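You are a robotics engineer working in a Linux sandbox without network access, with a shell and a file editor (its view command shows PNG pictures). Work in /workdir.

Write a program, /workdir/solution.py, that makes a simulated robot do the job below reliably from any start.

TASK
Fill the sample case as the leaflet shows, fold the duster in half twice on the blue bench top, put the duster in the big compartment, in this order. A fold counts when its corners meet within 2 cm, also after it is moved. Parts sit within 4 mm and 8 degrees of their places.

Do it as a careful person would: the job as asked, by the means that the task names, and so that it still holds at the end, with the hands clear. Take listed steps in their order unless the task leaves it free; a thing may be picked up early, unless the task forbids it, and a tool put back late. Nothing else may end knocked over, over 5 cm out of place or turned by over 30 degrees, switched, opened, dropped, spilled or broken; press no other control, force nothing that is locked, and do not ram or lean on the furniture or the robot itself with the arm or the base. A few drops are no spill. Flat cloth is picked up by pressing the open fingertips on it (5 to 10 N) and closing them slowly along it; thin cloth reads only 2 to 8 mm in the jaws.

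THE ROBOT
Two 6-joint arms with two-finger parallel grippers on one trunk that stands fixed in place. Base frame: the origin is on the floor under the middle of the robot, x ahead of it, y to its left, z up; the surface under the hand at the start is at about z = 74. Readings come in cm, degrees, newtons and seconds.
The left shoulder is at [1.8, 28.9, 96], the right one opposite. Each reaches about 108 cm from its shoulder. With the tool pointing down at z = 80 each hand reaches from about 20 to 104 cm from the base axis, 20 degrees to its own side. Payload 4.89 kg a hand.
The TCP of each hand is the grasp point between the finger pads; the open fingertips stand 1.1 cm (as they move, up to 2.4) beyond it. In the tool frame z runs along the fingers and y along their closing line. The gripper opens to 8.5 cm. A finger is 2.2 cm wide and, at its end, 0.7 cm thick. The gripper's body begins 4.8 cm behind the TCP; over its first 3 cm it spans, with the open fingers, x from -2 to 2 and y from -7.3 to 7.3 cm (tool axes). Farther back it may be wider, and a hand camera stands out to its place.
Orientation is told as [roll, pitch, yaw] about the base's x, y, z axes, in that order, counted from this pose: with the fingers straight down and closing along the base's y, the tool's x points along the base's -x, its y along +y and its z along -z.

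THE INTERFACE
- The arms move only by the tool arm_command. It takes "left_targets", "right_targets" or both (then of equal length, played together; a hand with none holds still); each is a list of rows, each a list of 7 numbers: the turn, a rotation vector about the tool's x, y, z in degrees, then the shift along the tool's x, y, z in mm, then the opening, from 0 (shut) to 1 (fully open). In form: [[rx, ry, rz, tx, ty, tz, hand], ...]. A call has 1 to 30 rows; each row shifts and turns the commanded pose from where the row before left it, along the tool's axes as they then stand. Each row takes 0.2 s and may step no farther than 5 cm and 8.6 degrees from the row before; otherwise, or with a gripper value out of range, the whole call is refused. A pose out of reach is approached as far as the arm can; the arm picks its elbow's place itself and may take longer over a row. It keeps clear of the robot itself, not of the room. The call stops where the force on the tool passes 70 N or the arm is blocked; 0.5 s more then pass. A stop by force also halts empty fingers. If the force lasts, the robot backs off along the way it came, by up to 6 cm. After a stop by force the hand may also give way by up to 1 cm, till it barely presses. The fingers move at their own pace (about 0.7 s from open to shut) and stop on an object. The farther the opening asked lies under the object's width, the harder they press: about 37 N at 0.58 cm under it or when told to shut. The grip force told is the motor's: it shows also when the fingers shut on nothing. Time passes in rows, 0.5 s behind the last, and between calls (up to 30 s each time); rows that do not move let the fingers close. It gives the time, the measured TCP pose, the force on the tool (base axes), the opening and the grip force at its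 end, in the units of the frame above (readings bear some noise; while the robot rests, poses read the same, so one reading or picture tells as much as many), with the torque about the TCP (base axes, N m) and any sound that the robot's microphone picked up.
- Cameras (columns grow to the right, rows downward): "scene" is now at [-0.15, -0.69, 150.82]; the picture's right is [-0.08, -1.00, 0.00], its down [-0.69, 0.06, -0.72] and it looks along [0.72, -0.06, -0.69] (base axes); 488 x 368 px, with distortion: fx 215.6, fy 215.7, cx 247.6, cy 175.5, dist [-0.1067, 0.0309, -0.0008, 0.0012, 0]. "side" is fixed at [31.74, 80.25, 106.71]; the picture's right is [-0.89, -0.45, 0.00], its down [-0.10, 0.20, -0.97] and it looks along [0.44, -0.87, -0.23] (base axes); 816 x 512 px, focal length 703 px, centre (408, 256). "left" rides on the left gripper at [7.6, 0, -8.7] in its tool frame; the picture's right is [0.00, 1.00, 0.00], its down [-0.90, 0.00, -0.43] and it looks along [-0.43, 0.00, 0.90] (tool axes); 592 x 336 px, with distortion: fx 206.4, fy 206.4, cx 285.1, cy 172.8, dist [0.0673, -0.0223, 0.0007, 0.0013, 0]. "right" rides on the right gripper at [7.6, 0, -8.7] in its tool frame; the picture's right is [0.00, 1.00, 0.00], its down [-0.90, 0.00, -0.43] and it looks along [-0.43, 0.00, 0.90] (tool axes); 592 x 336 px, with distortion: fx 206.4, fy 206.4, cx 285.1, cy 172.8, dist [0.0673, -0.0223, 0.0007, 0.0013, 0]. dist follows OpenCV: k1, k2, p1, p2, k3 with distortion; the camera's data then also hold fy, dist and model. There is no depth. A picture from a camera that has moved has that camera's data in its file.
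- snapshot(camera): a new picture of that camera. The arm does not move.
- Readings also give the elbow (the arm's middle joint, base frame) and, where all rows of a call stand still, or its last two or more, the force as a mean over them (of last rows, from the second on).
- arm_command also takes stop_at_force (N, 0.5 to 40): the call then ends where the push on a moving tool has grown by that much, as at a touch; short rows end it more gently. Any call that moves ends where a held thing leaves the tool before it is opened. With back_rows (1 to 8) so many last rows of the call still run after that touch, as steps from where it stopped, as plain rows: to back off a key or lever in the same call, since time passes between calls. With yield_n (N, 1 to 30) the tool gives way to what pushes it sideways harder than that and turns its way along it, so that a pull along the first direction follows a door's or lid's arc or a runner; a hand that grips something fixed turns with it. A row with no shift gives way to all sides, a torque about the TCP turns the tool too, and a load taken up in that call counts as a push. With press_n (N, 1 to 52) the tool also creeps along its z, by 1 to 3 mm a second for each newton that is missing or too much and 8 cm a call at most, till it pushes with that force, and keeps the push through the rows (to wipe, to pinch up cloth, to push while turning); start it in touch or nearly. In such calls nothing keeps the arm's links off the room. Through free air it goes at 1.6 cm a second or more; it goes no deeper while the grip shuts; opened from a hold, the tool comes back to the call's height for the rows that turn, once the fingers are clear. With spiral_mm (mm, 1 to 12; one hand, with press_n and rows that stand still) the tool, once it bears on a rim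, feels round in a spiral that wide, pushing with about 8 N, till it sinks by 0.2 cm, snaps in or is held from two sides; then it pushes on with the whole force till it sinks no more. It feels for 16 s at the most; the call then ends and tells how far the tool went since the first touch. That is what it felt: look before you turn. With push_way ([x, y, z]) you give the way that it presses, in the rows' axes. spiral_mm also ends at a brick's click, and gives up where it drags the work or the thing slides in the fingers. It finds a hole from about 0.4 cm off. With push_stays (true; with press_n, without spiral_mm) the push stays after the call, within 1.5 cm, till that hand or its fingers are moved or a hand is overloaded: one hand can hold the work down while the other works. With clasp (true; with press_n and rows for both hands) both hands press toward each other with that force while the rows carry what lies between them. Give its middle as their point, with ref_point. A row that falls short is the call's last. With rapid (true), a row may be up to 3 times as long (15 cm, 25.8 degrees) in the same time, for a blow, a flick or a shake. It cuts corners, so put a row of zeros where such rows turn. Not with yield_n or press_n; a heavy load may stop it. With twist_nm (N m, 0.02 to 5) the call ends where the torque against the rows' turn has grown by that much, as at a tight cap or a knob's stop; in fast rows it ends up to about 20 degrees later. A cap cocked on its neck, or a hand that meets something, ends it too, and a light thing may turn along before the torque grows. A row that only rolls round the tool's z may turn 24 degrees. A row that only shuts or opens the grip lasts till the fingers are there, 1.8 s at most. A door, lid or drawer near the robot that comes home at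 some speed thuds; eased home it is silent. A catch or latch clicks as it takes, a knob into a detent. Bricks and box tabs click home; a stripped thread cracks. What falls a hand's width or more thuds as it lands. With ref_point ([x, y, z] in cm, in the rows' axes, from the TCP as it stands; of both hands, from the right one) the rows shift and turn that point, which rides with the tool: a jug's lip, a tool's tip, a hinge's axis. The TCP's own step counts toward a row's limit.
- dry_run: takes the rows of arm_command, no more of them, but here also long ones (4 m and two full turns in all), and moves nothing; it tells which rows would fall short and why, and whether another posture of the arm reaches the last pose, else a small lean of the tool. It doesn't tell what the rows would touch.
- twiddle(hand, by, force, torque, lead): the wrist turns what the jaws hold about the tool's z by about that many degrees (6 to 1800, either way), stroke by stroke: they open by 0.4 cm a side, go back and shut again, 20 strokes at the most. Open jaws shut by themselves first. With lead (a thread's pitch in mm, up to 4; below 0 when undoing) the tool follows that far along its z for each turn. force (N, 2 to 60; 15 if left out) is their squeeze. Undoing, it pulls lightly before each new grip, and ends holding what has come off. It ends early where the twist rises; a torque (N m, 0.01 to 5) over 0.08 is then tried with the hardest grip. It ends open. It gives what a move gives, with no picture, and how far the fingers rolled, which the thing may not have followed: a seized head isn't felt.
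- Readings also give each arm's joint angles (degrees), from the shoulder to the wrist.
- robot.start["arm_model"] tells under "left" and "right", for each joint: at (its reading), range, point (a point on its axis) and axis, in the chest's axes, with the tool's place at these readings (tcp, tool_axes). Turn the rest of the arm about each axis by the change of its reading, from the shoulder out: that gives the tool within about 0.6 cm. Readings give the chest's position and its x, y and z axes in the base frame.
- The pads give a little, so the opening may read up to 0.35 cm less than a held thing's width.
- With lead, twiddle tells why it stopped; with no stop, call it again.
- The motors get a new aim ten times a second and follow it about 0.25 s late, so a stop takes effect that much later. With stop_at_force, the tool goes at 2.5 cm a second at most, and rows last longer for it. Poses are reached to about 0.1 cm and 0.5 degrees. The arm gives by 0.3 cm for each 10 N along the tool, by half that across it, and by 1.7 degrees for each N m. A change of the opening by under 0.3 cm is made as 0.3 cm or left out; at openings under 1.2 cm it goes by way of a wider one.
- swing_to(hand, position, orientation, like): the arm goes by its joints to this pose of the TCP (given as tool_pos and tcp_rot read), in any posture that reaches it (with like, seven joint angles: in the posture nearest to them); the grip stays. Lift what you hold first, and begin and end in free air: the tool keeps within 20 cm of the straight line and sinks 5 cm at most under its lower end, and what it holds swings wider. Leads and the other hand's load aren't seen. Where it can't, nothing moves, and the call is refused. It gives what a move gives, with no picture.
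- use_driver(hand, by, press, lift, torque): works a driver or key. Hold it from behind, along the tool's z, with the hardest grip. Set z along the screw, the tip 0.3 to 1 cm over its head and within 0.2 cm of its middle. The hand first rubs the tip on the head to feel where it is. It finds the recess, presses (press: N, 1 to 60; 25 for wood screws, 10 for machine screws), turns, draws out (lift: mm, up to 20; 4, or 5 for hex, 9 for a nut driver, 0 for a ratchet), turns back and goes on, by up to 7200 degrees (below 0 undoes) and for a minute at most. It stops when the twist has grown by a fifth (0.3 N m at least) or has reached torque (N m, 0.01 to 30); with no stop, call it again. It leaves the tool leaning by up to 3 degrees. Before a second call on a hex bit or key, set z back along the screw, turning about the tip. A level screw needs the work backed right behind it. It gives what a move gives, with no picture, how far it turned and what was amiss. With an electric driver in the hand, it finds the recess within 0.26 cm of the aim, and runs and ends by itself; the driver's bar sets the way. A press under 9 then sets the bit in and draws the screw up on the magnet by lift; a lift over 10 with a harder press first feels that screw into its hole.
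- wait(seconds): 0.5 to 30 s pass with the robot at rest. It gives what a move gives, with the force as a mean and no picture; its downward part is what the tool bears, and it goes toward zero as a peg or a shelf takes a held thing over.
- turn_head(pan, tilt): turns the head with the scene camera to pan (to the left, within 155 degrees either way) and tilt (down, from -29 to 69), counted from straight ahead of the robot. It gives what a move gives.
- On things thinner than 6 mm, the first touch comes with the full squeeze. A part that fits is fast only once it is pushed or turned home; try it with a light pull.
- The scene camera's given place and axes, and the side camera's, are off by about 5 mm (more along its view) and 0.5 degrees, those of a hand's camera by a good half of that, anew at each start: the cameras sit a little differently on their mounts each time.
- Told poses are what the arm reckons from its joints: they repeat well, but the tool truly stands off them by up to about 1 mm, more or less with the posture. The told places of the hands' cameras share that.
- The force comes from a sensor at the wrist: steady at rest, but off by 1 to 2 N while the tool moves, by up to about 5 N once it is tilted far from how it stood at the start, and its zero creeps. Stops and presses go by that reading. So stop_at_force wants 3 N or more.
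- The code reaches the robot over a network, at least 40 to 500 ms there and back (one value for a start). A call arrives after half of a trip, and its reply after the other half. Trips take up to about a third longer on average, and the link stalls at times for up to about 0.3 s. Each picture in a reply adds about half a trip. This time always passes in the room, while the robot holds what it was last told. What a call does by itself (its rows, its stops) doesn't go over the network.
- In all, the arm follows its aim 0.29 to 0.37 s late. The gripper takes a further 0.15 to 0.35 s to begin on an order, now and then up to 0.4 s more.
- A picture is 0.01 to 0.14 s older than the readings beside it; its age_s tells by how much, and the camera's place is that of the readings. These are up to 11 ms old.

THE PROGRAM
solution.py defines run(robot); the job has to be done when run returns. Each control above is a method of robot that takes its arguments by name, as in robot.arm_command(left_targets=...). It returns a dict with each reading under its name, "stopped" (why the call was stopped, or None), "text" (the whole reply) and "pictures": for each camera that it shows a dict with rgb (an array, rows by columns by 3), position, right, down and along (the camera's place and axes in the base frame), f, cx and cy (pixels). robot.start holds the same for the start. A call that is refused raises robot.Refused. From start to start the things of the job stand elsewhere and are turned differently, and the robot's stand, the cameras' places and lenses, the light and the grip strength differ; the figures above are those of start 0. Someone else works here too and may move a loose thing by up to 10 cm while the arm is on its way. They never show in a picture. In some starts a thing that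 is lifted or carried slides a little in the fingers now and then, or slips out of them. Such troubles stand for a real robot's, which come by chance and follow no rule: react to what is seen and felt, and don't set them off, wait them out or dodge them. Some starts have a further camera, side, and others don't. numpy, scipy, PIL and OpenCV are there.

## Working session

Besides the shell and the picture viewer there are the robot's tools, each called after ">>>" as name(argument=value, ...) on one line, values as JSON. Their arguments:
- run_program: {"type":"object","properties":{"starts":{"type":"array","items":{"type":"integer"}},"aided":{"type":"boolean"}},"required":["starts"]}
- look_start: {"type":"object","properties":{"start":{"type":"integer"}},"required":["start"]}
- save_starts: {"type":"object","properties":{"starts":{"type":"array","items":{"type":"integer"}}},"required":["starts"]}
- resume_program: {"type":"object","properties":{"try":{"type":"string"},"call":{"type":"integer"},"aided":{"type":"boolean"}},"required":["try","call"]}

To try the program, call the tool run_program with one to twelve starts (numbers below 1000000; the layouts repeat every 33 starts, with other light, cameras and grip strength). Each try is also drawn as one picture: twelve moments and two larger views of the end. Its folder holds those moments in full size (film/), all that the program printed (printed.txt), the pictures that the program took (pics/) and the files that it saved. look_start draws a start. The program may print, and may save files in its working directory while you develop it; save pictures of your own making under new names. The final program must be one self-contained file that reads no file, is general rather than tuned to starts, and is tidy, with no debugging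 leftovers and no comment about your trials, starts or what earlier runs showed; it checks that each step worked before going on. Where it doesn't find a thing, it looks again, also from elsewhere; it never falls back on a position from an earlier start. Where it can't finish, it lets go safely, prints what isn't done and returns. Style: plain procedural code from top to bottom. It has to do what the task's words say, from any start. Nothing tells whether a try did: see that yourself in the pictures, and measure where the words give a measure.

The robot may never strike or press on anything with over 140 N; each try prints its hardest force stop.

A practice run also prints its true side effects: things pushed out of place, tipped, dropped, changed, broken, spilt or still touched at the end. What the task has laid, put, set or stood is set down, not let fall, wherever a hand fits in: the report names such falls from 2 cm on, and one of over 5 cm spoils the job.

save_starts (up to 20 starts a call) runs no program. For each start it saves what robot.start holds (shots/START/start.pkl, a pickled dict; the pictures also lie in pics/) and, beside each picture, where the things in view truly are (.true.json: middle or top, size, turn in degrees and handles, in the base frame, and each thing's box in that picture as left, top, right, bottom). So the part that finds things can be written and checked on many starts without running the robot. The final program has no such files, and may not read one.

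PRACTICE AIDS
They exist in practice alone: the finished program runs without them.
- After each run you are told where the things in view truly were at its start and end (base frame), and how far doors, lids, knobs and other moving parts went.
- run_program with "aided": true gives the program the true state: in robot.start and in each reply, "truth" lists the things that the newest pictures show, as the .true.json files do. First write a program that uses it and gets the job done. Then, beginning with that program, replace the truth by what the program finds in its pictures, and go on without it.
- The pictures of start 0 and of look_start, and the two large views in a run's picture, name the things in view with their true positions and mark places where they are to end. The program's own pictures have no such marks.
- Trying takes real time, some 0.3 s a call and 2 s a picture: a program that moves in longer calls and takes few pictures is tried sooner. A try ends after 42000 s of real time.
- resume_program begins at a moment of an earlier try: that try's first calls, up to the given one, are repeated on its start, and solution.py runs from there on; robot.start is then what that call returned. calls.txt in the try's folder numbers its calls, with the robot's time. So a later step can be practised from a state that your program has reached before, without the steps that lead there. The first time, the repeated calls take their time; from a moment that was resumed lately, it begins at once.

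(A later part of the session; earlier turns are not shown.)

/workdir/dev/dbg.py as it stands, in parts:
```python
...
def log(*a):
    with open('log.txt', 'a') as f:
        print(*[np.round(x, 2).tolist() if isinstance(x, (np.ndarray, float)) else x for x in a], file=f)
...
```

>>> run_program(starts=[2,4,6,7,8,9,10,16,17,18,20,25], aided=true)

```text
start 2: the program ran to its end; ended at 205 s after 88 calls; force stops 0; side effects: sc cloth is still touched; picture: runs/011_start2/film.png
truly, at the start (base frame, cm): sample case middle [87.3, -7.3, 75.1], turned 86.0 degrees; neon sample middle [102.3, -33.7, 74.8], turned -157.0 degrees; neon sample middle [91.8, -44.4, 74.8], turned 137.0 degrees; neon sample middle [71.9, -55.5, 74.8], turned 111.0 degrees; neon sample middle [71.1, -45.5, 74.8], turned 117.0 degrees; neon sample middle [91.0, -29.2, 74.8], turned 125.0 degrees; neon sample middle [80.5, -53.0, 74.8], turned 9.0 degrees; neon sample middle [82.9, -40.4, 74.8], turned -3.0 degrees; neon sample middle [68.9, -40.0, 74.8], turned -103.0 degrees; remote middle [87.6, -53.2, 74.8], turned 86.0 degrees; battery pack middle [81.1, -31.3, 75.1], turned -103.0 degrees; duster middle [81.3, 24.0, 75.8], its own corners [[74.3, 30.8, 76.3], [80.1, 27.3, 74.1], [90.6, 23.6, 74.5], [74.4, 30.2, 74.9]], 21% lying open; blue bench top top [99.0, 0.0, 74.0], turned -90.0 degrees; big compartment top [93.0, -11.7, 74.5], turned 86.0 degrees
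truly, at the end (base frame, cm): sample case middle [87.3, -7.3, 75.1], turned 86.0 degrees; neon sample middle [102.3, -33.7, 74.8], turned -157.0 degrees; neon sample middle [91.8, -44.4, 74.8], turned 137.0 degrees; neon sample middle [71.9, -55.5, 74.8], turned 111.0 degrees; neon sample middle [71.1, -45.5, 74.8], turned 117.0 degrees; neon sample middle [91.0, -29.2, 74.8], turned 125.0 degrees; neon sample middle [80.5, -53.0, 74.8], turned 9.0 degrees; neon sample middle [82.9, -40.4, 74.8], turned -3.0 degrees; neon sample middle [68.9, -40.0, 74.8], turned -103.0 degrees; remote middle [87.6, -53.2, 74.8], turned 86.0 degrees; battery pack middle [81.1, -31.3, 75.1], turned -103.0 degrees; duster middle [79.2, 22.1, 74.9], its own corners [[62.2, 18.9, 74.1], [79.7, 21.7, 74.1], [85.4, 30.9, 74.5], [65.7, 23.5, 74.5]], 41% lying open; blue bench top top [99.0, 0.0, 74.0], turned -90.0 degrees; big compartment top [93.0, -11.7, 74.5], turned 86.0 degrees

start 4: the program ran to its end; ended at 170 s after 90 calls; force stops 0; side effects: sc cloth is still touched; picture: runs/011_start4/film.png
truly, at the start (base frame, cm): sample case middle [79.9, 1.5, 75.1], turned 82.0 degrees; neon sample middle [79.0, -20.0, 74.8], turned -79.0 degrees; neon sample middle [65.3, -30.4, 74.8], turned -87.0 degrees; neon sample middle [72.6, -25.0, 74.8], turned 96.0 degrees; neon sample middle [77.4, -42.8, 74.8], turned -88.0 degrees; neon sample middle [64.5, -39.6, 74.8], turned -57.0 degrees; neon sample middle [73.6, -33.4, 74.8], turned 157.0 degrees; neon sample middle [95.9, -20.1, 74.8], turned 42.0 degrees; neon sample middle [63.5, -23.4, 74.8], turned 179.0 degrees; remote middle [86.8, -33.4, 74.8], turned -107.0 degrees; battery pack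 middle [103.0, -29.0, 75.1], turned -63.0 degrees; duster middle [77.2, 32.3, 75.7], its own corners [[69.1, 39.5, 75.6], [76.3, 36.0, 74.1], [87.4, 28.3, 74.6], [77.7, 42.0, 74.1]], 27% lying open; blue bench top top [94.0, 10.0, 74.0], turned -90.0 degrees; big compartment top [85.3, -3.3, 74.5], turned 82.0 degrees
truly, at the end (base frame, cm): sample case middle [79.9, 1.5, 75.1], turned 82.0 degrees; neon sample middle [79.0, -20.0, 74.8], turned -79.0 degrees; neon sample middle [65.3, -30.4, 74.8], turned -87.0 degrees; neon sample middle [72.6, -25.0, 74.8], turned 96.0 degrees; neon sample middle [77.4, -42.8, 74.8], turned -88.0 degrees; neon sample middle [64.5, -39.6, 74.8], turned -57.0 degrees; neon sample middle [73.6, -33.4, 74.8], turned 157.0 degrees; neon sample middle [95.9, -20.1, 74.8], turned 42.0 degrees; neon sample middle [63.5, -23.4, 74.8], turned 179.0 degrees; remote middle [86.8, -33.4, 74.8], turned -107.0 degrees; battery pack middle [103.0, -29.0, 75.1], turned -63.0 degrees; duster middle [74.2, 33.6, 75.7], its own corners [[59.3, 31.5, 74.2], [60.5, 25.6, 74.1], [82.9, 41.2, 74.1], [83.5, 41.4, 74.2]], 34% lying open; blue bench top top [94.0, 10.0, 74.0], turned -90.0 degrees; big compartment top [85.3, -3.3, 74.5], turned 82.0 degrees

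start 6: the program ran to its end; ended at 201 s after 99 calls; force stops 0; side effects: sc cloth is still touched; picture: runs/011_start6/film.png
truly, at the start (base frame, cm): sample case middle [79.7, 0.2, 75.1], turned -98.0 degrees; neon sample middle [70.3, -44.2, 74.8], turned -16.0 degrees; neon sample middle [88.5, -40.1, 74.8], turned -172.0 degrees; neon sample middle [67.4, -20.3, 74.8], turned -95.0 degrees; neon sample middle [74.8, -28.1, 74.8], turned -2.0 degrees; neon sample middle [62.9, -40.2, 74.8], turned -39.0 degrees; neon sample middle [61.9, -27.8, 74.8], turned 156.0 degrees; neon sample middle [88.8, -25.1, 74.8], turned 128.0 degrees; neon sample middle [67.7, -31.2, 74.8], turned 163.0 degrees; remote middle [77.8, -42.4, 74.8], turned -135.0 degrees; battery pack middle [98.5, -20.8, 75.1], turned -133.0 degrees; duster middle [84.2, 28.3, 76.4], its own corners [[79.2, 38.2, 75.2], [83.5, 30.0, 74.1], [92.1, 28.2, 74.1], [80.4, 35.7, 76.0]], 20% lying open; blue bench top top [94.0, 10.0, 74.0], turned -90.0 degrees; big compartment top [74.3, 5.0, 74.5], turned -98.0 degrees
truly, at the end (base frame, cm): sample case middle [79.7, 0.2, 75.1], turned -98.0 degrees; neon sample middle [70.3, -44.2, 74.8], turned -16.0 degrees; neon sample middle [88.5, -40.1, 74.8], turned -172.0 degrees; neon sample middle [67.4, -20.3, 74.8], turned -95.0 degrees; neon sample middle [74.8, -28.1, 74.8], turned -2.0 degrees; neon sample middle [62.9, -40.2, 74.8], turned -39.0 degrees; neon sample middle [61.9, -27.8, 74.8], turned 156.0 degrees; neon sample middle [88.8, -25.1, 74.8], turned 128.0 degrees; neon sample middle [67.7, -31.2, 74.8], turned 163.0 degrees; remote middle [77.8, -42.4, 74.8], turned -135.0 degrees; battery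 pack middle [98.5, -20.8, 75.1], turned -133.0 degrees; duster middle [78.6, 32.4, 75.1], its own corners [[67.0, 36.0, 74.3], [64.8, 35.4, 77.0], [75.0, 31.6, 74.1], [81.8, 35.1, 74.1]], 33% lying open; blue bench top top [94.0, 10.0, 74.0], turned -90.0 degrees; big compartment top [74.3, 5.0, 74.5], turned -98.0 degrees

start 7: the program ran to its end; ended at 202 s after 88 calls; force stops 0; side effects: sc cloth is still touched; picture: runs/011_start7/film.png
truly, at the start (base frame, cm): sample case middle [80.0, -8.9, 75.1], turned 107.0 degrees; neon sample middle [96.4, -42.1, 74.8], turned -30.0 degrees; neon sample middle [62.4, -32.9, 74.8], turned 162.0 degrees; neon sample middle [88.6, -55.9, 74.8], turned 107.0 degrees; neon sample middle [70.6, -40.1, 74.8], turned -109.0 degrees; neon sample middle [79.6, -45.7, 74.8], turned -98.0 degrees; neon sample middle [89.6, -41.1, 74.8], turned -164.0 degrees; neon sample middle [78.7, -52.9, 74.8], turned 11.0 degrees; neon sample middle [68.1, -55.3, 74.8], turned -171.0 degrees; remote middle [81.8, -35.6, 74.8], turned -4.0 degrees; battery pack middle [69.9, -46.4, 75.1], turned -44.0 degrees; duster middle [81.5, 26.0, 75.7], its own corners [[75.8, 35.0, 76.0], [80.5, 27.7, 74.1], [90.8, 21.4, 74.7], [82.2, 34.7, 74.1]], 24% lying open; blue bench top top [94.0, 0.0, 74.0], turned -90.0 degrees; big compartment top [86.9, -11.0, 74.5], turned 107.0 degrees
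truly, at the end (base frame, cm): sample case middle [80.0, -8.9, 75.1], turned 107.0 degrees; neon sample middle [96.4, -42.1, 74.8], turned -30.0 degrees; neon sample middle [62.4, -32.9, 74.8], turned 162.0 degrees; neon sample middle [88.6, -55.9, 74.8], turned 107.0 degrees; neon sample middle [70.6, -40.1, 74.8], turned -109.0 degrees; neon sample middle [79.6, -45.7, 74.8], turned -98.0 degrees; neon sample middle [89.6, -41.1, 74.8], turned -164.0 degrees; neon sample middle [78.7, -52.9, 74.8], turned 11.0 degrees; neon sample middle [68.1, -55.3, 74.8], turned -171.0 degrees; remote middle [81.8, -35.6, 74.8], turned -4.0 degrees; battery pack middle [69.9, -46.4, 75.1], turned -44.0 degrees; duster middle [75.9, 23.8, 74.6], its own corners [[57.3, 15.2, 75.0], [73.6, 21.7, 74.2], [93.7, 29.4, 74.4], [66.0, 25.6, 74.1]], 44% lying open; blue bench top top [94.0, 0.0, 74.0], turned -90.0 degrees; big compartment top [86.9, -11.0, 74.5], turned 107.0 degrees

start 8: the program ran to its end; ended at 201 s after 101 calls; force stops 0; side effects: none; picture: runs/011_start8/film.png
truly, at the start (base frame, cm): sample case middle [79.2, -2.4, 75.1], turned 7.0 degrees; neon sample middle [71.1, -49.6, 74.8], turned -83.0 degrees; neon sample middle [67.8, -36.2, 74.8], turned 76.0 degrees; neon sample middle [68.9, -26.3, 74.8], turned -85.0 degrees; neon sample middle [84.6, -30.9, 74.8], turned 6.0 degrees; neon sample middle [72.0, -41.1, 74.8], turned -102.0 degrees; neon sample middle [92.9, -46.0, 74.8], turned -71.0 degrees; neon sample middle [83.0, -42.5, 74.8], turned 57.0 degrees; neon sample middle [77.6, -32.8, 74.8], turned -113.0 degrees; remote middle [92.5, -25.5, 74.8], turned 105.0 degrees; battery pack middle [83.9, -50.3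, 75.1], turned 43.0 degrees; duster middle [79.2, 26.8, 75.8], its own corners [[70.8, 33.6, 75.2], [78.2, 31.3, 74.1], [86.0, 28.4, 74.1], [72.0, 32.1, 75.5]], 19% lying open; blue bench top top [94.0, 5.0, 74.0], turned -90.0 degrees; big compartment top [76.0, -8.9, 74.5], turned 7.0 degrees
truly, at the end (base frame, cm): sample case middle [79.2, -2.4, 75.1], turned 7.0 degrees; neon sample middle [71.1, -49.6, 74.8], turned -83.0 degrees; neon sample middle [67.8, -36.2, 74.8], turned 76.0 degrees; neon sample middle [68.9, -26.3, 74.8], turned -85.0 degrees; neon sample middle [84.6, -30.9, 74.8], turned 6.0 degrees; neon sample middle [72.0, -41.1, 74.8], turned -102.0 degrees; neon sample middle [92.9, -46.0, 74.8], turned -71.0 degrees; neon sample middle [83.0, -42.5, 74.8], turned 57.0 degrees; neon sample middle [77.6, -32.8, 74.8], turned -113.0 degrees; remote middle [92.5, -25.5, 74.8], turned 105.0 degrees; battery pack middle [83.9, -50.3, 75.1], turned 43.0 degrees; duster middle [68.3, 28.3, 75.0], its own corners [[72.1, 36.1, 74.1], [73.3, 32.9, 74.1], [56.7, 27.4, 67.6], [60.4, 30.3, 74.8]], 28% lying open; blue bench top top [94.0, 5.0, 74.0], turned -90.0 degrees; big compartment top [76.0, -8.9, 74.5], turned 7.0 degrees

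start 9: the program ran to its end; ended at 201 s after 96 calls; force stops 0; side effects: sc cloth is still touched; picture: runs/011_start9/film.png
truly, at the start (base frame, cm): sample case middle [82.2, 0.7, 75.1], turned -91.0 degrees; neon sample middle [75.7, -24.8, 74.8], turned 7.0 degrees; neon sample middle [66.3, -45.3, 74.8], turned 176.0 degrees; neon sample middle [75.2, -40.6, 74.8], turned -144.0 degrees; neon sample middle [61.9, -50.4, 74.8], turned 179.0 degrees; neon sample middle [80.1, -49.2, 74.8], turned 79.0 degrees; neon sample middle [65.2, -24.2, 74.8], turned 57.0 degrees; neon sample middle [94.0, -47.8, 74.8], turned 108.0 degrees; neon sample middle [67.5, -32.6, 74.8], turned -106.0 degrees; remote middle [96.4, -31.5, 74.8], turned 67.0 degrees; battery pack middle [88.5, -19.8, 75.1], turned -175.0 degrees; duster middle [82.9, 25.2, 75.7], its own corners [[76.9, 32.6, 76.3], [81.6, 28.3, 74.1], [95.3, 20.2, 74.1], [80.9, 33.0, 76.2]], 27% lying open; blue bench top top [94.0, 5.0, 74.0], turned -90.0 degrees; big compartment top [76.2, 4.8, 74.5], turned -91.0 degrees
truly, at the end (base frame, cm): sample case middle [82.2, 0.7, 75.1], turned -91.0 degrees; neon sample middle [75.7, -24.8, 74.8], turned 7.0 degrees; neon sample middle [66.3, -45.3, 74.8], turned 176.0 degrees; neon sample middle [75.2, -40.6, 74.8], turned -144.0 degrees; neon sample middle [61.9, -50.4, 74.8], turned 179.0 degrees; neon sample middle [80.1, -49.2, 74.8], turned 79.0 degrees; neon sample middle [65.2, -24.2, 74.8], turned 57.0 degrees; neon sample middle [94.0, -47.8, 74.8], turned 108.0 degrees; neon sample middle [67.5, -32.6, 74.8], turned -106.0 degrees; remote middle [96.4, -31.5, 74.8], turned 67.0 degrees; battery pack middle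 [88.5, -19.8, 75.1], turned -175.0 degrees; duster middle [75.1, 33.7, 74.9], its own corners [[77.9, 29.7, 76.4], [68.1, 42.0, 74.4], [58.9, 31.1, 74.2], [69.0, 33.4, 74.2]], 33% lying open; blue bench top top [94.0, 5.0, 74.0], turned -90.0 degrees; big compartment top [76.2, 4.8, 74.5], turned -91.0 degrees

start 10: the program ran to its end; ended at 202 s after 88 calls; force stops 0; side effects: sc cloth is still touched; picture: runs/011_start10/film.png
truly, at the start (base frame, cm): sample case middle [86.1, -5.6, 75.1], turned -87.0 degrees; neon sample middle [81.1, -37.0, 74.8], turned 3.0 degrees; neon sample middle [74.5, -29.3, 74.8], turned 143.0 degrees; neon sample middle [105.0, -43.7, 74.8], turned 102.0 degrees; neon sample middle [80.2, -46.9, 74.8], turned 172.0 degrees; neon sample middle [96.2, -49.7, 74.8], turned -110.0 degrees; neon sample middle [86.3, -38.8, 74.8], turned -169.0 degrees; neon sample middle [86.7, -26.7, 74.8], turned -49.0 degrees; neon sample middle [68.8, -43.1, 74.8], turned -159.0 degrees; remote middle [96.3, -30.4, 74.8], turned -8.0 degrees; battery pack middle [88.8, -55.8, 75.1], turned 116.0 degrees; duster middle [87.9, 20.2, 75.7], its own corners [[81.9, 27.6, 76.3], [86.6, 23.4, 74.1], [100.3, 15.3, 74.1], [85.9, 28.0, 76.2]], 27% lying open; blue bench top top [99.0, 0.0, 74.0], turned -90.0 degrees; big compartment top [80.0, -1.9, 74.5], turned -87.0 degrees
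truly, at the end (base frame, cm): sample case middle [86.1, -5.6, 75.1], turned -87.0 degrees; neon sample middle [81.1, -37.0, 74.8], turned 3.0 degrees; neon sample middle [74.5, -29.3, 74.8], turned 143.0 degrees; neon sample middle [105.0, -43.7, 74.8], turned 102.0 degrees; neon sample middle [80.2, -46.9, 74.8], turned 172.0 degrees; neon sample middle [96.2, -49.7, 74.8], turned -110.0 degrees; neon sample middle [86.3, -38.8, 74.8], turned -169.0 degrees; neon sample middle [86.7, -26.7, 74.8], turned -49.0 degrees; neon sample middle [68.8, -43.1, 74.8], turned -159.0 degrees; remote middle [96.3, -30.4, 74.8], turned -8.0 degrees; battery pack middle [88.8, -55.8, 75.1], turned 116.0 degrees; duster middle [77.4, 24.6, 74.7], its own corners [[76.2, 21.7, 75.3], [64.8, 31.9, 74.1], [61.7, 22.8, 73.9], [84.3, 12.3, 74.1]], 41% lying open; blue bench top top [99.0, 0.0, 74.0], turned -90.0 degrees; big compartment top [80.0, -1.9, 74.5], turned -87.0 degrees

start 16: the program ran to its end; ended at 200 s after 104 calls; force stops 0; side effects: none; picture: runs/011_start16/film.png
truly, at the start (base frame, cm): sample case middle [82.3, -21.3, 75.1], turned 87.0 degrees; neon sample middle [80.1, -47.1, 74.8], turned -72.0 degrees; neon sample middle [65.8, -50.7, 74.8], turned -97.0 degrees; neon sample middle [95.7, -53.1, 74.8], turned 79.0 degrees; neon sample middle [79.6, -53.6, 74.8], turned -59.0 degrees; neon sample middle [78.7, -60.6, 74.8], turned 93.0 degrees; neon sample middle [96.3, -62.5, 74.8], turned 142.0 degrees; neon sample middle [84.9, -40.9, 74.8], turned -108.0 degrees; neon sample middle [70.6, -42.5, 74.8], turned -71.0 degrees; remote middle [97.2, -44.3, 74.8], turned -87.0 degrees; battery pack middle [65.8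, -60.6, 75.1], turned -128.0 degrees; duster middle [79.3, 15.8, 75.9], its own corners [[72.5, 21.6, 76.4], [78.9, 19.2, 74.1], [88.8, 15.8, 74.1], [75.2, 18.8, 77.0]], 20% lying open; blue bench top top [94.0, -10.0, 74.0], turned -90.0 degrees; big compartment top [88.1, -25.6, 74.5], turned 87.0 degrees
truly, at the end (base frame, cm): sample case middle [82.3, -21.3, 75.1], turned 87.0 degrees; neon sample middle [80.1, -47.1, 74.8], turned -72.0 degrees; neon sample middle [65.8, -50.7, 74.8], turned -97.0 degrees; neon sample middle [95.7, -53.1, 74.8], turned 79.0 degrees; neon sample middle [79.6, -53.6, 74.8], turned -59.0 degrees; neon sample middle [78.7, -60.6, 74.8], turned 93.0 degrees; neon sample middle [96.3, -62.5, 74.8], turned 142.0 degrees; neon sample middle [84.9, -40.9, 74.8], turned -108.0 degrees; neon sample middle [70.6, -42.5, 74.8], turned -71.0 degrees; remote middle [97.2, -44.3, 74.8], turned -87.0 degrees; battery pack middle [65.8, -60.6, 75.1], turned -128.0 degrees; duster middle [75.0, 9.4, 74.8], its own corners [[58.0, 9.2, 74.1], [68.0, 5.1, 74.8], [79.1, 6.3, 74.1], [65.4, 13.5, 74.1]], 36% lying open; blue bench top top [94.0, -10.0, 74.0], turned -90.0 degrees; big compartment top [88.1, -25.6, 74.5], turned 87.0 degrees

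start 17: the program ran to its end; ended at 200 s after 93 calls; force stops 0; side effects: sc cloth is still touched; picture: runs/011_start17/film.png
truly, at the start (base frame, cm): sample case middle [82.2, -0.5, 75.1], turned 93.0 degrees; neon sample middle [92.5, -24.3, 74.8], turned -58.0 degrees; neon sample middle [70.3, -45.9, 74.8], turned -56.0 degrees; neon sample middle [71.4, -27.9, 74.8], turned -47.0 degrees; neon sample middle [78.9, -31.1, 74.8], turned -171.0 degrees; neon sample middle [69.0, -19.3, 74.8], turned -107.0 degrees; neon sample middle [85.9, -46.0, 74.8], turned 88.0 degrees; neon sample middle [80.9, -40.6, 74.8], turned -88.0 degrees; neon sample middle [82.6, -22.3, 74.8], turned 125.0 degrees; remote middle [93.4, -34.2, 74.8], turned -55.0 degrees; battery pack middle [103.0, -20.1, 75.1], turned -51.0 degrees; duster middle [88.6, 32.0, 75.8], its own corners [[80.0, 37.7, 74.8], [88.0, 36.0, 74.1], [99.7, 33.8, 74.4], [81.5, 37.3, 75.5]], 21% lying open; blue bench top top [99.0, 10.0, 74.0], turned -90.0 degrees; big compartment top [88.4, -4.2, 74.5], turned 93.0 degrees
truly, at the end (base frame, cm): sample case middle [82.2, -0.5, 75.1], turned 93.0 degrees; neon sample middle [92.5, -24.3, 74.8], turned -58.0 degrees; neon sample middle [70.3, -45.9, 74.8], turned -56.0 degrees; neon sample middle [71.4, -27.9, 74.8], turned -47.0 degrees; neon sample middle [78.9, -31.1, 74.8], turned -171.0 degrees; neon sample middle [69.0, -19.3, 74.8], turned -107.0 degrees; neon sample middle [85.9, -46.0, 74.8], turned 88.0 degrees; neon sample middle [80.9, -40.6, 74.8], turned -88.0 degrees; neon sample middle [82.6, -22.3, 74.8], turned 125.0 degrees; remote middle [93.4, -34.2, 74.8], turned -55.0 degrees; battery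 pack middle [103.0, -20.1, 75.1], turned -51.0 degrees; duster middle [56.0, 29.6, 82.9], its own corners [[56.0, 26.8, 91.7], [55.6, 32.0, 82.2], [53.4, 25.2, 70.3], [56.9, 32.7, 66.3]], 11% lying open; blue bench top top [99.0, 10.0, 74.0], turned -90.0 degrees; big compartment top [88.4, -4.2, 74.5], turned 93.0 degrees

start 18: the program ran to its end; ended at 200 s after 97 calls; force stops 0; side effects: sc cloth is still touched; picture: runs/011_start18/film.png
truly, at the start (base frame, cm): sample case middle [80.9, -7.4, 75.1], turned -93.0 degrees; neon sample middle [80.9, -34.5, 74.8], turned -97.0 degrees; neon sample middle [69.0, -33.2, 74.8], turned 55.0 degrees; neon sample middle [65.9, -27.6, 74.8], turned -93.0 degrees; neon sample middle [78.3, -31.0, 74.8], turned 94.0 degrees; neon sample middle [73.8, -46.2, 74.8], turned -62.0 degrees; neon sample middle [73.6, -40.3, 74.8], turned -81.0 degrees; neon sample middle [83.5, -38.9, 74.8], turned 90.0 degrees; neon sample middle [63.9, -40.5, 74.8], turned 68.0 degrees; remote middle [104.7, -37.0, 74.8], turned -145.0 degrees; battery pack middle [88.8, -31.2, 75.1], turned -161.0 degrees; duster middle [81.7, 28.1, 76.2], its own corners [[76.3, 36.5, 76.5], [82.4, 32.1, 74.1], [92.0, 23.4, 74.1], [79.5, 34.5, 77.9]], 21% lying open; blue bench top top [94.0, 5.0, 74.0], turned -90.0 degrees; big compartment top [75.1, -3.1, 74.5], turned -93.0 degrees
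truly, at the end (base frame, cm): sample case middle [80.9, -7.4, 75.1], turned -93.0 degrees; neon sample middle [80.9, -34.5, 74.8], turned -97.0 degrees; neon sample middle [69.0, -33.2, 74.8], turned 55.0 degrees; neon sample middle [65.9, -27.6, 74.8], turned -93.0 degrees; neon sample middle [78.3, -31.0, 74.8], turned 94.0 degrees; neon sample middle [73.8, -46.2, 74.8], turned -62.0 degrees; neon sample middle [73.6, -40.3, 74.8], turned -81.0 degrees; neon sample middle [83.5, -38.9, 74.8], turned 90.0 degrees; neon sample middle [63.9, -40.5, 74.8], turned 68.0 degrees; remote middle [104.7, -37.0, 74.8], turned -145.0 degrees; battery pack middle [88.8, -31.2, 75.1], turned -161.0 degrees; duster middle [65.6, 24.1, 77.7], its own corners [[54.6, 24.4, 65.5], [55.6, 28.0, 74.6], [76.9, 20.3, 90.5], [68.6, 13.0, 74.1]], 30% lying open; blue bench top top [94.0, 5.0, 74.0], turned -90.0 degrees; big compartment top [75.1, -3.1, 74.5], turned -93.0 degrees

start 20: the program ran to its end; ended at 202 s after 81 calls; force stops 0; side effects: none; picture: runs/011_start20/film.png
truly, at the start (base frame, cm): sample case middle [80.4, -29.0, 75.1], turned -89.0 degrees; neon sample middle [88.8, -74.4, 74.8], turned -93.0 degrees; neon sample middle [66.7, -76.5, 74.8], turned -91.0 degrees; neon sample middle [77.1, -62.3, 74.8], turned 44.0 degrees; neon sample middle [68.5, -63.1, 74.8], turned 54.0 degrees; neon sample middle [66.8, -47.3, 74.8], turned -72.0 degrees; neon sample middle [85.5, -66.6, 74.8], turned 23.0 degrees; neon sample middle [76.7, -54.7, 74.8], turned -86.0 degrees; neon sample middle [62.2, -61.8, 74.8], turned 1.0 degrees; remote middle [95.6, -52.9, 74.8], turned -114.0 degrees; battery pack middle [99.0, -61.4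, 75.1], turned 155.0 degrees; duster middle [76.4, 4.1, 75.7], its own corners [[69.4, 11.2, 75.6], [75.1, 6.9, 74.1], [87.8, 3.4, 74.6], [71.8, 8.8, 76.1]], 21% lying open; blue bench top top [94.0, -20.0, 74.0], turned -90.0 degrees; big compartment top [74.3, -25.1, 74.5], turned -89.0 degrees
truly, at the end (base frame, cm): sample case middle [80.4, -29.0, 75.1], turned -89.0 degrees; neon sample middle [88.8, -74.4, 74.8], turned -93.0 degrees; neon sample middle [66.7, -76.5, 74.8], turned -91.0 degrees; neon sample middle [77.1, -62.3, 74.8], turned 44.0 degrees; neon sample middle [68.5, -63.1, 74.8], turned 54.0 degrees; neon sample middle [66.8, -47.3, 74.8], turned -72.0 degrees; neon sample middle [85.5, -66.6, 74.8], turned 23.0 degrees; neon sample middle [76.7, -54.7, 74.8], turned -86.0 degrees; neon sample middle [62.2, -61.8, 74.8], turned 1.0 degrees; remote middle [95.6, -52.9, 74.8], turned -114.0 degrees; battery pack middle [99.0, -61.4, 75.1], turned 155.0 degrees; duster middle [84.7, 2.6, 75.5], its own corners [[76.9, 15.9, 74.1], [75.7, -7.8, 74.8], [82.0, 6.9, 76.9], [81.9, 2.0, 74.1]], 33% lying open; blue bench top top [94.0, -20.0, 74.0], turned -90.0 degrees; big compartment top [74.3, -25.1, 74.5], turned -89.0 degrees

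start 25: the program ran to its end; ended at 203 s after 100 calls; force stops 0; side effects: sc cloth is still touched; picture: runs/011_start25/film.png
truly, at the start (base frame, cm): sample case middle [81.0, -5.0, 75.1], turned 175.0 degrees; neon sample middle [98.3, -43.0, 74.8], turned 1.0 degrees; neon sample middle [71.9, -38.7, 74.8], turned 144.0 degrees; neon sample middle [95.6, -29.3, 74.8], turned -159.0 degrees; neon sample middle [104.1, -17.4, 74.8], turned -157.0 degrees; neon sample middle [67.3, -49.8, 74.8], turned 131.0 degrees; neon sample middle [82.2, -39.6, 74.8], turned -107.0 degrees; neon sample middle [91.7, -41.3, 74.8], turned -177.0 degrees; neon sample middle [76.4, -54.7, 74.8], turned 16.0 degrees; remote middle [84.1, -31.0, 74.8], turned 51.0 degrees; battery pack middle [87.6, -49.3, 75.1], turned -6.0 degrees; duster middle [91.8, 30.0, 76.0], its own corners [[83.3, 36.5, 75.4], [91.4, 33.7, 74.1], [101.4, 31.6, 74.1], [86.4, 36.6, 74.8]], 20% lying open; blue bench top top [99.0, 5.0, 74.0], turned -90.0 degrees; big compartment top [85.5, 0.6, 74.5], turned 175.0 degrees
truly, at the end (base frame, cm): sample case middle [81.0, -5.0, 75.1], turned 175.0 degrees; neon sample middle [98.3, -43.0, 74.8], turned 1.0 degrees; neon sample middle [71.9, -38.7, 74.8], turned 144.0 degrees; neon sample middle [95.6, -29.3, 74.8], turned -159.0 degrees; neon sample middle [104.1, -17.4, 74.8], turned -157.0 degrees; neon sample middle [67.3, -49.8, 74.8], turned 131.0 degrees; neon sample middle [82.2, -39.6, 74.8], turned -107.0 degrees; neon sample middle [91.7, -41.3, 74.8], turned -177.0 degrees; neon sample middle [76.4, -54.7, 74.8], turned 16.0 degrees; remote middle [84.1, -31.0, 74.8], turned 51.0 degrees; battery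 pack middle [87.6, -49.3, 75.1], turned -6.0 degrees; duster middle [76.1, 28.6, 74.5], its own corners [[75.0, 40.1, 74.3], [60.8, 31.7, 73.5], [62.7, 18.7, 74.4], [89.5, 22.8, 74.1]], 58% lying open; blue bench top top [99.0, 5.0, 74.0], turned -90.0 degrees; big compartment top [85.5, 0.6, 74.5], turned 175.0 degrees
```

>>> resume_program(try="010_start16", call=107, aided=true)

```text
start 16: the program ran to its end; ended at 350 s after 43 calls; force stops 1, the hardest at 75 N; side effects: none; picture: runs/012_start16/film.png
truly, at the start (base frame, cm): sample case middle [82.3, -21.3, 75.1], turned 87.0 degrees; neon sample middle [80.1, -47.1, 74.8], turned -72.0 degrees; neon sample middle [65.8, -50.7, 74.8], turned -97.0 degrees; neon sample middle [95.7, -53.1, 74.8], turned 79.0 degrees; neon sample middle [79.6, -53.6, 74.8], turned -59.0 degrees; neon sample middle [78.7, -60.6, 74.8], turned 93.0 degrees; neon sample middle [96.3, -62.5, 74.8], turned 142.0 degrees; neon sample middle [84.9, -40.9, 74.8], turned -108.0 degrees; neon sample middle [70.6, -42.5, 74.8], turned -71.0 degrees; remote middle [97.2, -44.3, 74.8], turned -87.0 degrees; battery pack middle [65.8, -60.6, 75.1], turned -128.0 degrees; duster middle [79.3, 15.8, 75.9], its own corners [[72.5, 21.6, 76.4], [78.9, 19.2, 74.1], [88.8, 15.8, 74.1], [75.2, 18.8, 77.0]], 20% lying open; blue bench top top [94.0, -10.0, 74.0], turned -90.0 degrees; big compartment top [88.1, -25.6, 74.5], turned 87.0 degrees
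truly, at the end (base frame, cm): sample case middle [82.3, -21.3, 75.1], turned 87.0 degrees; neon sample middle [80.1, -47.1, 74.8], turned -72.0 degrees; neon sample middle [65.8, -50.7, 74.8], turned -97.0 degrees; neon sample middle [95.7, -53.1, 74.8], turned 79.0 degrees; neon sample middle [79.6, -53.6, 74.8], turned -59.0 degrees; neon sample middle [78.7, -60.6, 74.8], turned 93.0 degrees; neon sample middle [96.3, -62.5, 74.8], turned 142.0 degrees; neon sample middle [84.9, -40.9, 74.8], turned -108.0 degrees; neon sample middle [70.6, -42.5, 74.8], turned -71.0 degrees; remote middle [97.2, -44.3, 74.8], turned -87.0 degrees; battery pack middle [65.8, -60.6, 75.1], turned -128.0 degrees; duster middle [65.5, -0.1, 74.9], its own corners [[65.6, -9.2, 74.5], [63.5, -9.2, 74.1], [72.9, -6.1, 74.9], [71.1, -3.0, 75.9]], 33% lying open; blue bench top top [94.0, -10.0, 74.0], turned -90.0 degrees; big compartment top [88.1, -25.6, 74.5], turned 87.0 degrees
```

```bash
cd /workdir; ls -ld --time-style=full-iso runs/01[12]* | awk '{print $7,$9}'
```

```text
14:18:40.294846749 runs/011_start10
14:16:07.070853630 runs/011_start16
14:18:42.186846664 runs/011_start17
14:19:37.166844195 runs/011_start18
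14:14:01.702859261 runs/011_start2
14:19:46.102843794 runs/011_start20
14:15:41.998854756 runs/011_start25
14:11:51.246865119 runs/011_start4
14:15:48.462854466 runs/011_start6
14:13:43.986860056 runs/011_start7
14:19:14.198845227 runs/011_start8
14:21:40.910838638 runs/011_start9
15:07:09.250716111 runs/012_start16
```

```bash
cd /workdir; cat > tl.py <<'E'
import sys,re
for r in sys.argv[1:]:
    out=[]
    for l in open(f'runs/{r}/log.txt'):
        w=l.split()
        if l.startswith('zone'): out.append('[front %s %s]'%(w[3],l[l.index('{'):].strip()))
        elif l.startswith('== attempt'): out.append('\n  A%s'%w[2])
        elif l.startswith('=='): out.append(' '.join(w[1:]))
        elif w[0] in('pinched','taken'): out.append(w[0][0]+w[1]+'('+','.join(re.findall(r'gap ([\d.]+)',l))+')')
        elif w[0]=='brought': out.append('b'+''.join('!' for g in re.findall(r'gap ([\d.]+)',l) if float(g)<0.04))
        elif w[0]=='look': out.append('L'+w[1][1:])
        elif w[0]=='tail': out.append('s%.1f'%float(w[-1]))
        elif w[0]=='slid': out.append('slid')
        elif w[0]=='released': out.append('R')
        elif w[0]=='taut': out.append('taut%.1f/%.1f'%(float(w[1]),float(w[3])))
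        elif w[0]=='stopped:': out.append('STOP '+' '.join(w[4:14]))
    print(r,' '.join(out))
E
python3 tl.py $(cd runs; ls -d 011_*)
```

```text
011_start10 [front 62.95 {'taut': 0}] L23 
  A0 p#26(0.32) b b b R L34 s22.8 slid L39 s-0.5 t#42(0.16) corner 3.52 b b b L48 s8.7 spread False b R L55 
  A1 p#58(0.24) b b b R L66 s12.2 slid L71 s2.0 slid L76 s2.0 slid L81 s2.1 slid corner None L87 
  A2
011_start16 [front 58.1 {'taut': 1}] L21 
  A0 p#24(0.33) b b b R L32 s21.0 slid L37 s0.7 slid L42 s0.6 slid L47 s0.7 slid corner None L53 
  A1 p#56(0.27) b b b R L64 s8.9 slid L69 s3.7 slid L74 s3.7 slid L79 s3.7 slid corner None L85 
  A2 p#88(0.27) b b b R L96 s8.8 slid L101 s3.9 slid
011_start17 [front 63.0 {'taut': 0}] L23 
  A0 p#26(0.31) b b b R L34 s18.5 slid L39 s6.1 slid L44 s5.8 slid L49 s5.8 slid corner None L55 
  A1 p#58(0.29) b b b R L66 s11.3 slid L71 s0.5 t#74(0.21) corner 2.53 b b b L80 s6.0 spread False b R L87 
  A2 p#90(0.44) b b
011_start18 [front 58.1 {'taut': 1}] L23 
  A0 p#26(0.2) b b b R L34 s-1.2 slid L39 s-1.2 slid L44 s-1.2 slid L49 s-1.3 slid corner None L55 
  A1 p#58(0.56) b b b R L66 s14.3 slid L71 s-0.0 t#74(0.32) corner 3.02 b b b L80 s4.5 slid L85 s4.6 slid L90 s4.6 slid L95 s4.7 slid
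011_start2 [front 63.1 {'taut': 0}] L23 
  A0 p#26(0.23) b b b R L34 s10.6 slid L39 s4.8 slid L44 s4.8 slid L49 s4.4 slid corner None L55 
  A1 p#58(0.23) b b b R L66 s10.0 slid L71 s2.9 slid L76 s2.7 slid L81 s2.8 slid corner None L87 
  A2
011_start20 [front 58.05 {'taut': 0}] L21 
  A0 p#24(0.24) b b b R L32 s8.3 slid L37 s0.0 t#40(0.32) corner 2.99 b b b L46 s3.4 slid L51 s4.7 slid L56 s4.6 slid L61 s4.8 slid spread False b R L71 
  A1 p#74(0.21) b b b R
011_start25 [front 63.0 {'taut': 1}] L23 
  A0 p#26(0.32) b b b R L34 s3.3 slid L39 s3.3 slid L44 s3.3 slid L49 s3.3 slid corner None L55 
  A1 p#58(0.24) b b b R L66 s5.0 slid L71 s1.5 slid L76 s1.4 slid L81 s1.4 slid corner None L87 
  A2 p#90(0.43) b b b R L98 s12.2 slid
011_start4 [front 58.0 {'taut': 1}] L23 
  A0 p#26(0.33) b b b R L34 s2.5 slid L39 s2.5 slid L44 s2.6 slid L49 s2.5 slid corner None L55 
  A1 p#58(0.33) b b b R L66 s8.0 slid L71 s4.0 slid L76 s3.1 slid L81 s3.0 slid corner None L87 
  A2 p#90(0.07) corner None
011_start6 [front 58.05 {'taut': 0}] L23 
  A0 p#26(0.36) b b b R L34 s10.9 slid L39 s4.4 slid L44 s4.4 slid L49 s4.4 slid corner None L55 
  A1 p#58(0.4) b b b R L66 s21.1 slid L71 s3.3 slid L76 s3.2 slid L81 s3.2 slid corner None L87 
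  A2 p#90(0.2) b b b R L98 s10.5
011_start7 [front 58.0 {'taut': 1}] L23 
  A0 p#26(0.43) b b b R L34 s18.9 slid L39 s5.1 slid L44 s4.9 slid L49 s4.6 slid corner None L55 
  A1 p#58(0.28) b b b R L66 s3.6 slid L71 s3.5 slid L76 s3.2 slid L81 s3.1 slid corner None L87 
  A2
011_start8 [front 58.0 {'taut': 0}] L23 
  A0 p#26(0.29) b b b R L34 s20.4 slid L39 s2.2 slid L44 s2.1 slid L49 s2.2 slid corner None L55 
  A1 p#58(0.26) b b b R L66 s10.3 slid L71 s0.4 t#74(0.19) corner 2.64 b b b L80 s0.7 slid L85 s1.6 slid L90 s1.8 slid L95 s1.5 slid spread False b
011_start9 [front 58.0 {'taut': 1}] L23 
  A0 p#26(0.36) b b b R L34 s22.0 slid L39 s0.4 t#42(0.19) corner 2.62 b b b L48 s1.4 slid L53 s2.2 slid L58 s2.3 slid L63 s2.1 slid spread False b R L73 
  A1 p#76(0.53) b b b R L84 s11.8 slid L89 s4.5 slid L94 s4.5 slid
```

```bash
cd /workdir; cut -c1-330 runs/012_start16/log.txt
```

```text
   spot case [82.26, -21.25, 86.68] 0.8 1.0
calibrate left 2 [82.33, -21.26, 86.6] [-0.18, 0.2, 0.38, -0.15, 0.17, 0.16] 0.98
calibrate right 3 [82.36, -21.48, 86.73] [-0.22, -0.2, 0.48, 0.01, 0.14, -0.05] 1.0
zone left -6.07 58.1 [[94.0, -10.0, 74.0]] {'taut': 1}
look #20 t 282.9 real 2132 l [66.7, 13.0, 98.8, -0.3, -0.0, -0.3] F [0.7, 0.0, 0.0] gap 8.49  ([[63.9, 24.7, 74.6], [63.7, 25.1, 74.1], [64.1, -4.0, 74.9], [65.7, -1.6, 75.4]], 0.48, 76.1)
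== box [69.88, 11.0, 90.0] [30.12, 14.4] 0.94
look #22 t 284.8 real 2138 l [52.1, 6.9, 96.0, 0.0, 20.2, 0.2] F [1.8, 0.1, -0.1] gap 8.49  ([[63.9, 24.7, 74.6], [63.7, 25.1, 74.1], [64.1, -4.0, 74.9], [65.7, -1.6, 75.4]], 0.48, 76.1)
   edge [70.4, 25.73, -86.18] 12.82
slid #24 t 293.7 real 2205 l [69.7, 6.9, 75.5, 0.2, 0.5, 0.0] F [2.2, 1.2, 4.0] gap 8.04  ([[55.4, 2.0, 72.0], [56.2, 3.0, 70.8], [82.3, -3.8, 74.8], [80.4, -1.7, 75.4]], 0.48, 76.1)
look #27 t 296.8 real 2228 l [52.1, 7.0, 96.2, -0.0, 19.9, -0.1] F [2.4, 0.8, -0.8] gap 8.52  ([[55.9, 1.4, 71.0], [56.7, 2.9, 70.5], [82.3, -3.8, 74.8], [80.4, -1.7, 75.4]], 0.49, 76.1)
   edge [83.93, 2.56, 164.93] 12.78
   stopped: stopped in row 26 (left hand): the force on the tool passed its limit at 75 N (the readings are from
slid #30 t 309.7 real 2311 l [68.4, 6.8, 76.3, -103.8, 31.3, -17.2] F [1.2, 0.1, 2.1] gap 8.28 stopped in row 26 (l ([[57.5, -4.6, 68.6], [58.2, -2.7, 68.4], [81.2, -4.0, 74.6], [78.8, -2.5, 75.4]], 0.42, 76.1)
look #33 t 314.4 real 2339 l [52.2, 7.0, 96.2, -0.2, 20.2, -0.2] F [1.9, -0.4, -0.4] gap 8.52  ([[57.4, -4.6, 68.6], [58.1, -2.8, 68.4], [81.2, -4.0, 74.6], [78.8, -2.5, 75.4]], 0.42, 76.1)
   edge [81.28, 2.5, 179.51] 13.02
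slid #37 t 335.6 real 2522 l [67.7, -0.6, 75.5, -191.3, 0.1, 0.3] F [-0.7, 2.7, 4.8] gap 8.13  ([[67.5, -8.9, 76.2], [67.2, -5.9, 74.2], [81.3, -3.1, 74.8], [78.7, -2.2, 75.4]], 0.34, 77.6)
look #40 t 342.5 real 2556 l [52.0, 7.0, 96.1, 0.2, 20.1, -0.1] F [1.9, 0.2, -0.4] gap 8.52  ([[66.7, -9.5, 76.3], [66.8, -5.9, 74.4], [81.3, -3.3, 74.7], [78.8, -2.2, 75.4]], 0.37, 78.3)
   edge [61.25, -6.04, 54.31] 17.07
slid #42 t 349.2 real 2589 l [69.6, 6.9, 75.4, 0.4, 0.1, 0.0] F [2.2, 0.5, 4.0] gap 8.04  ([[65.6, -9.2, 74.5], [63.5, -9.2, 74.1], [72.6, -6.1, 74.9], [70.8, -2.9, 75.9]], 0.33, 78.3)
== fold2 False
```

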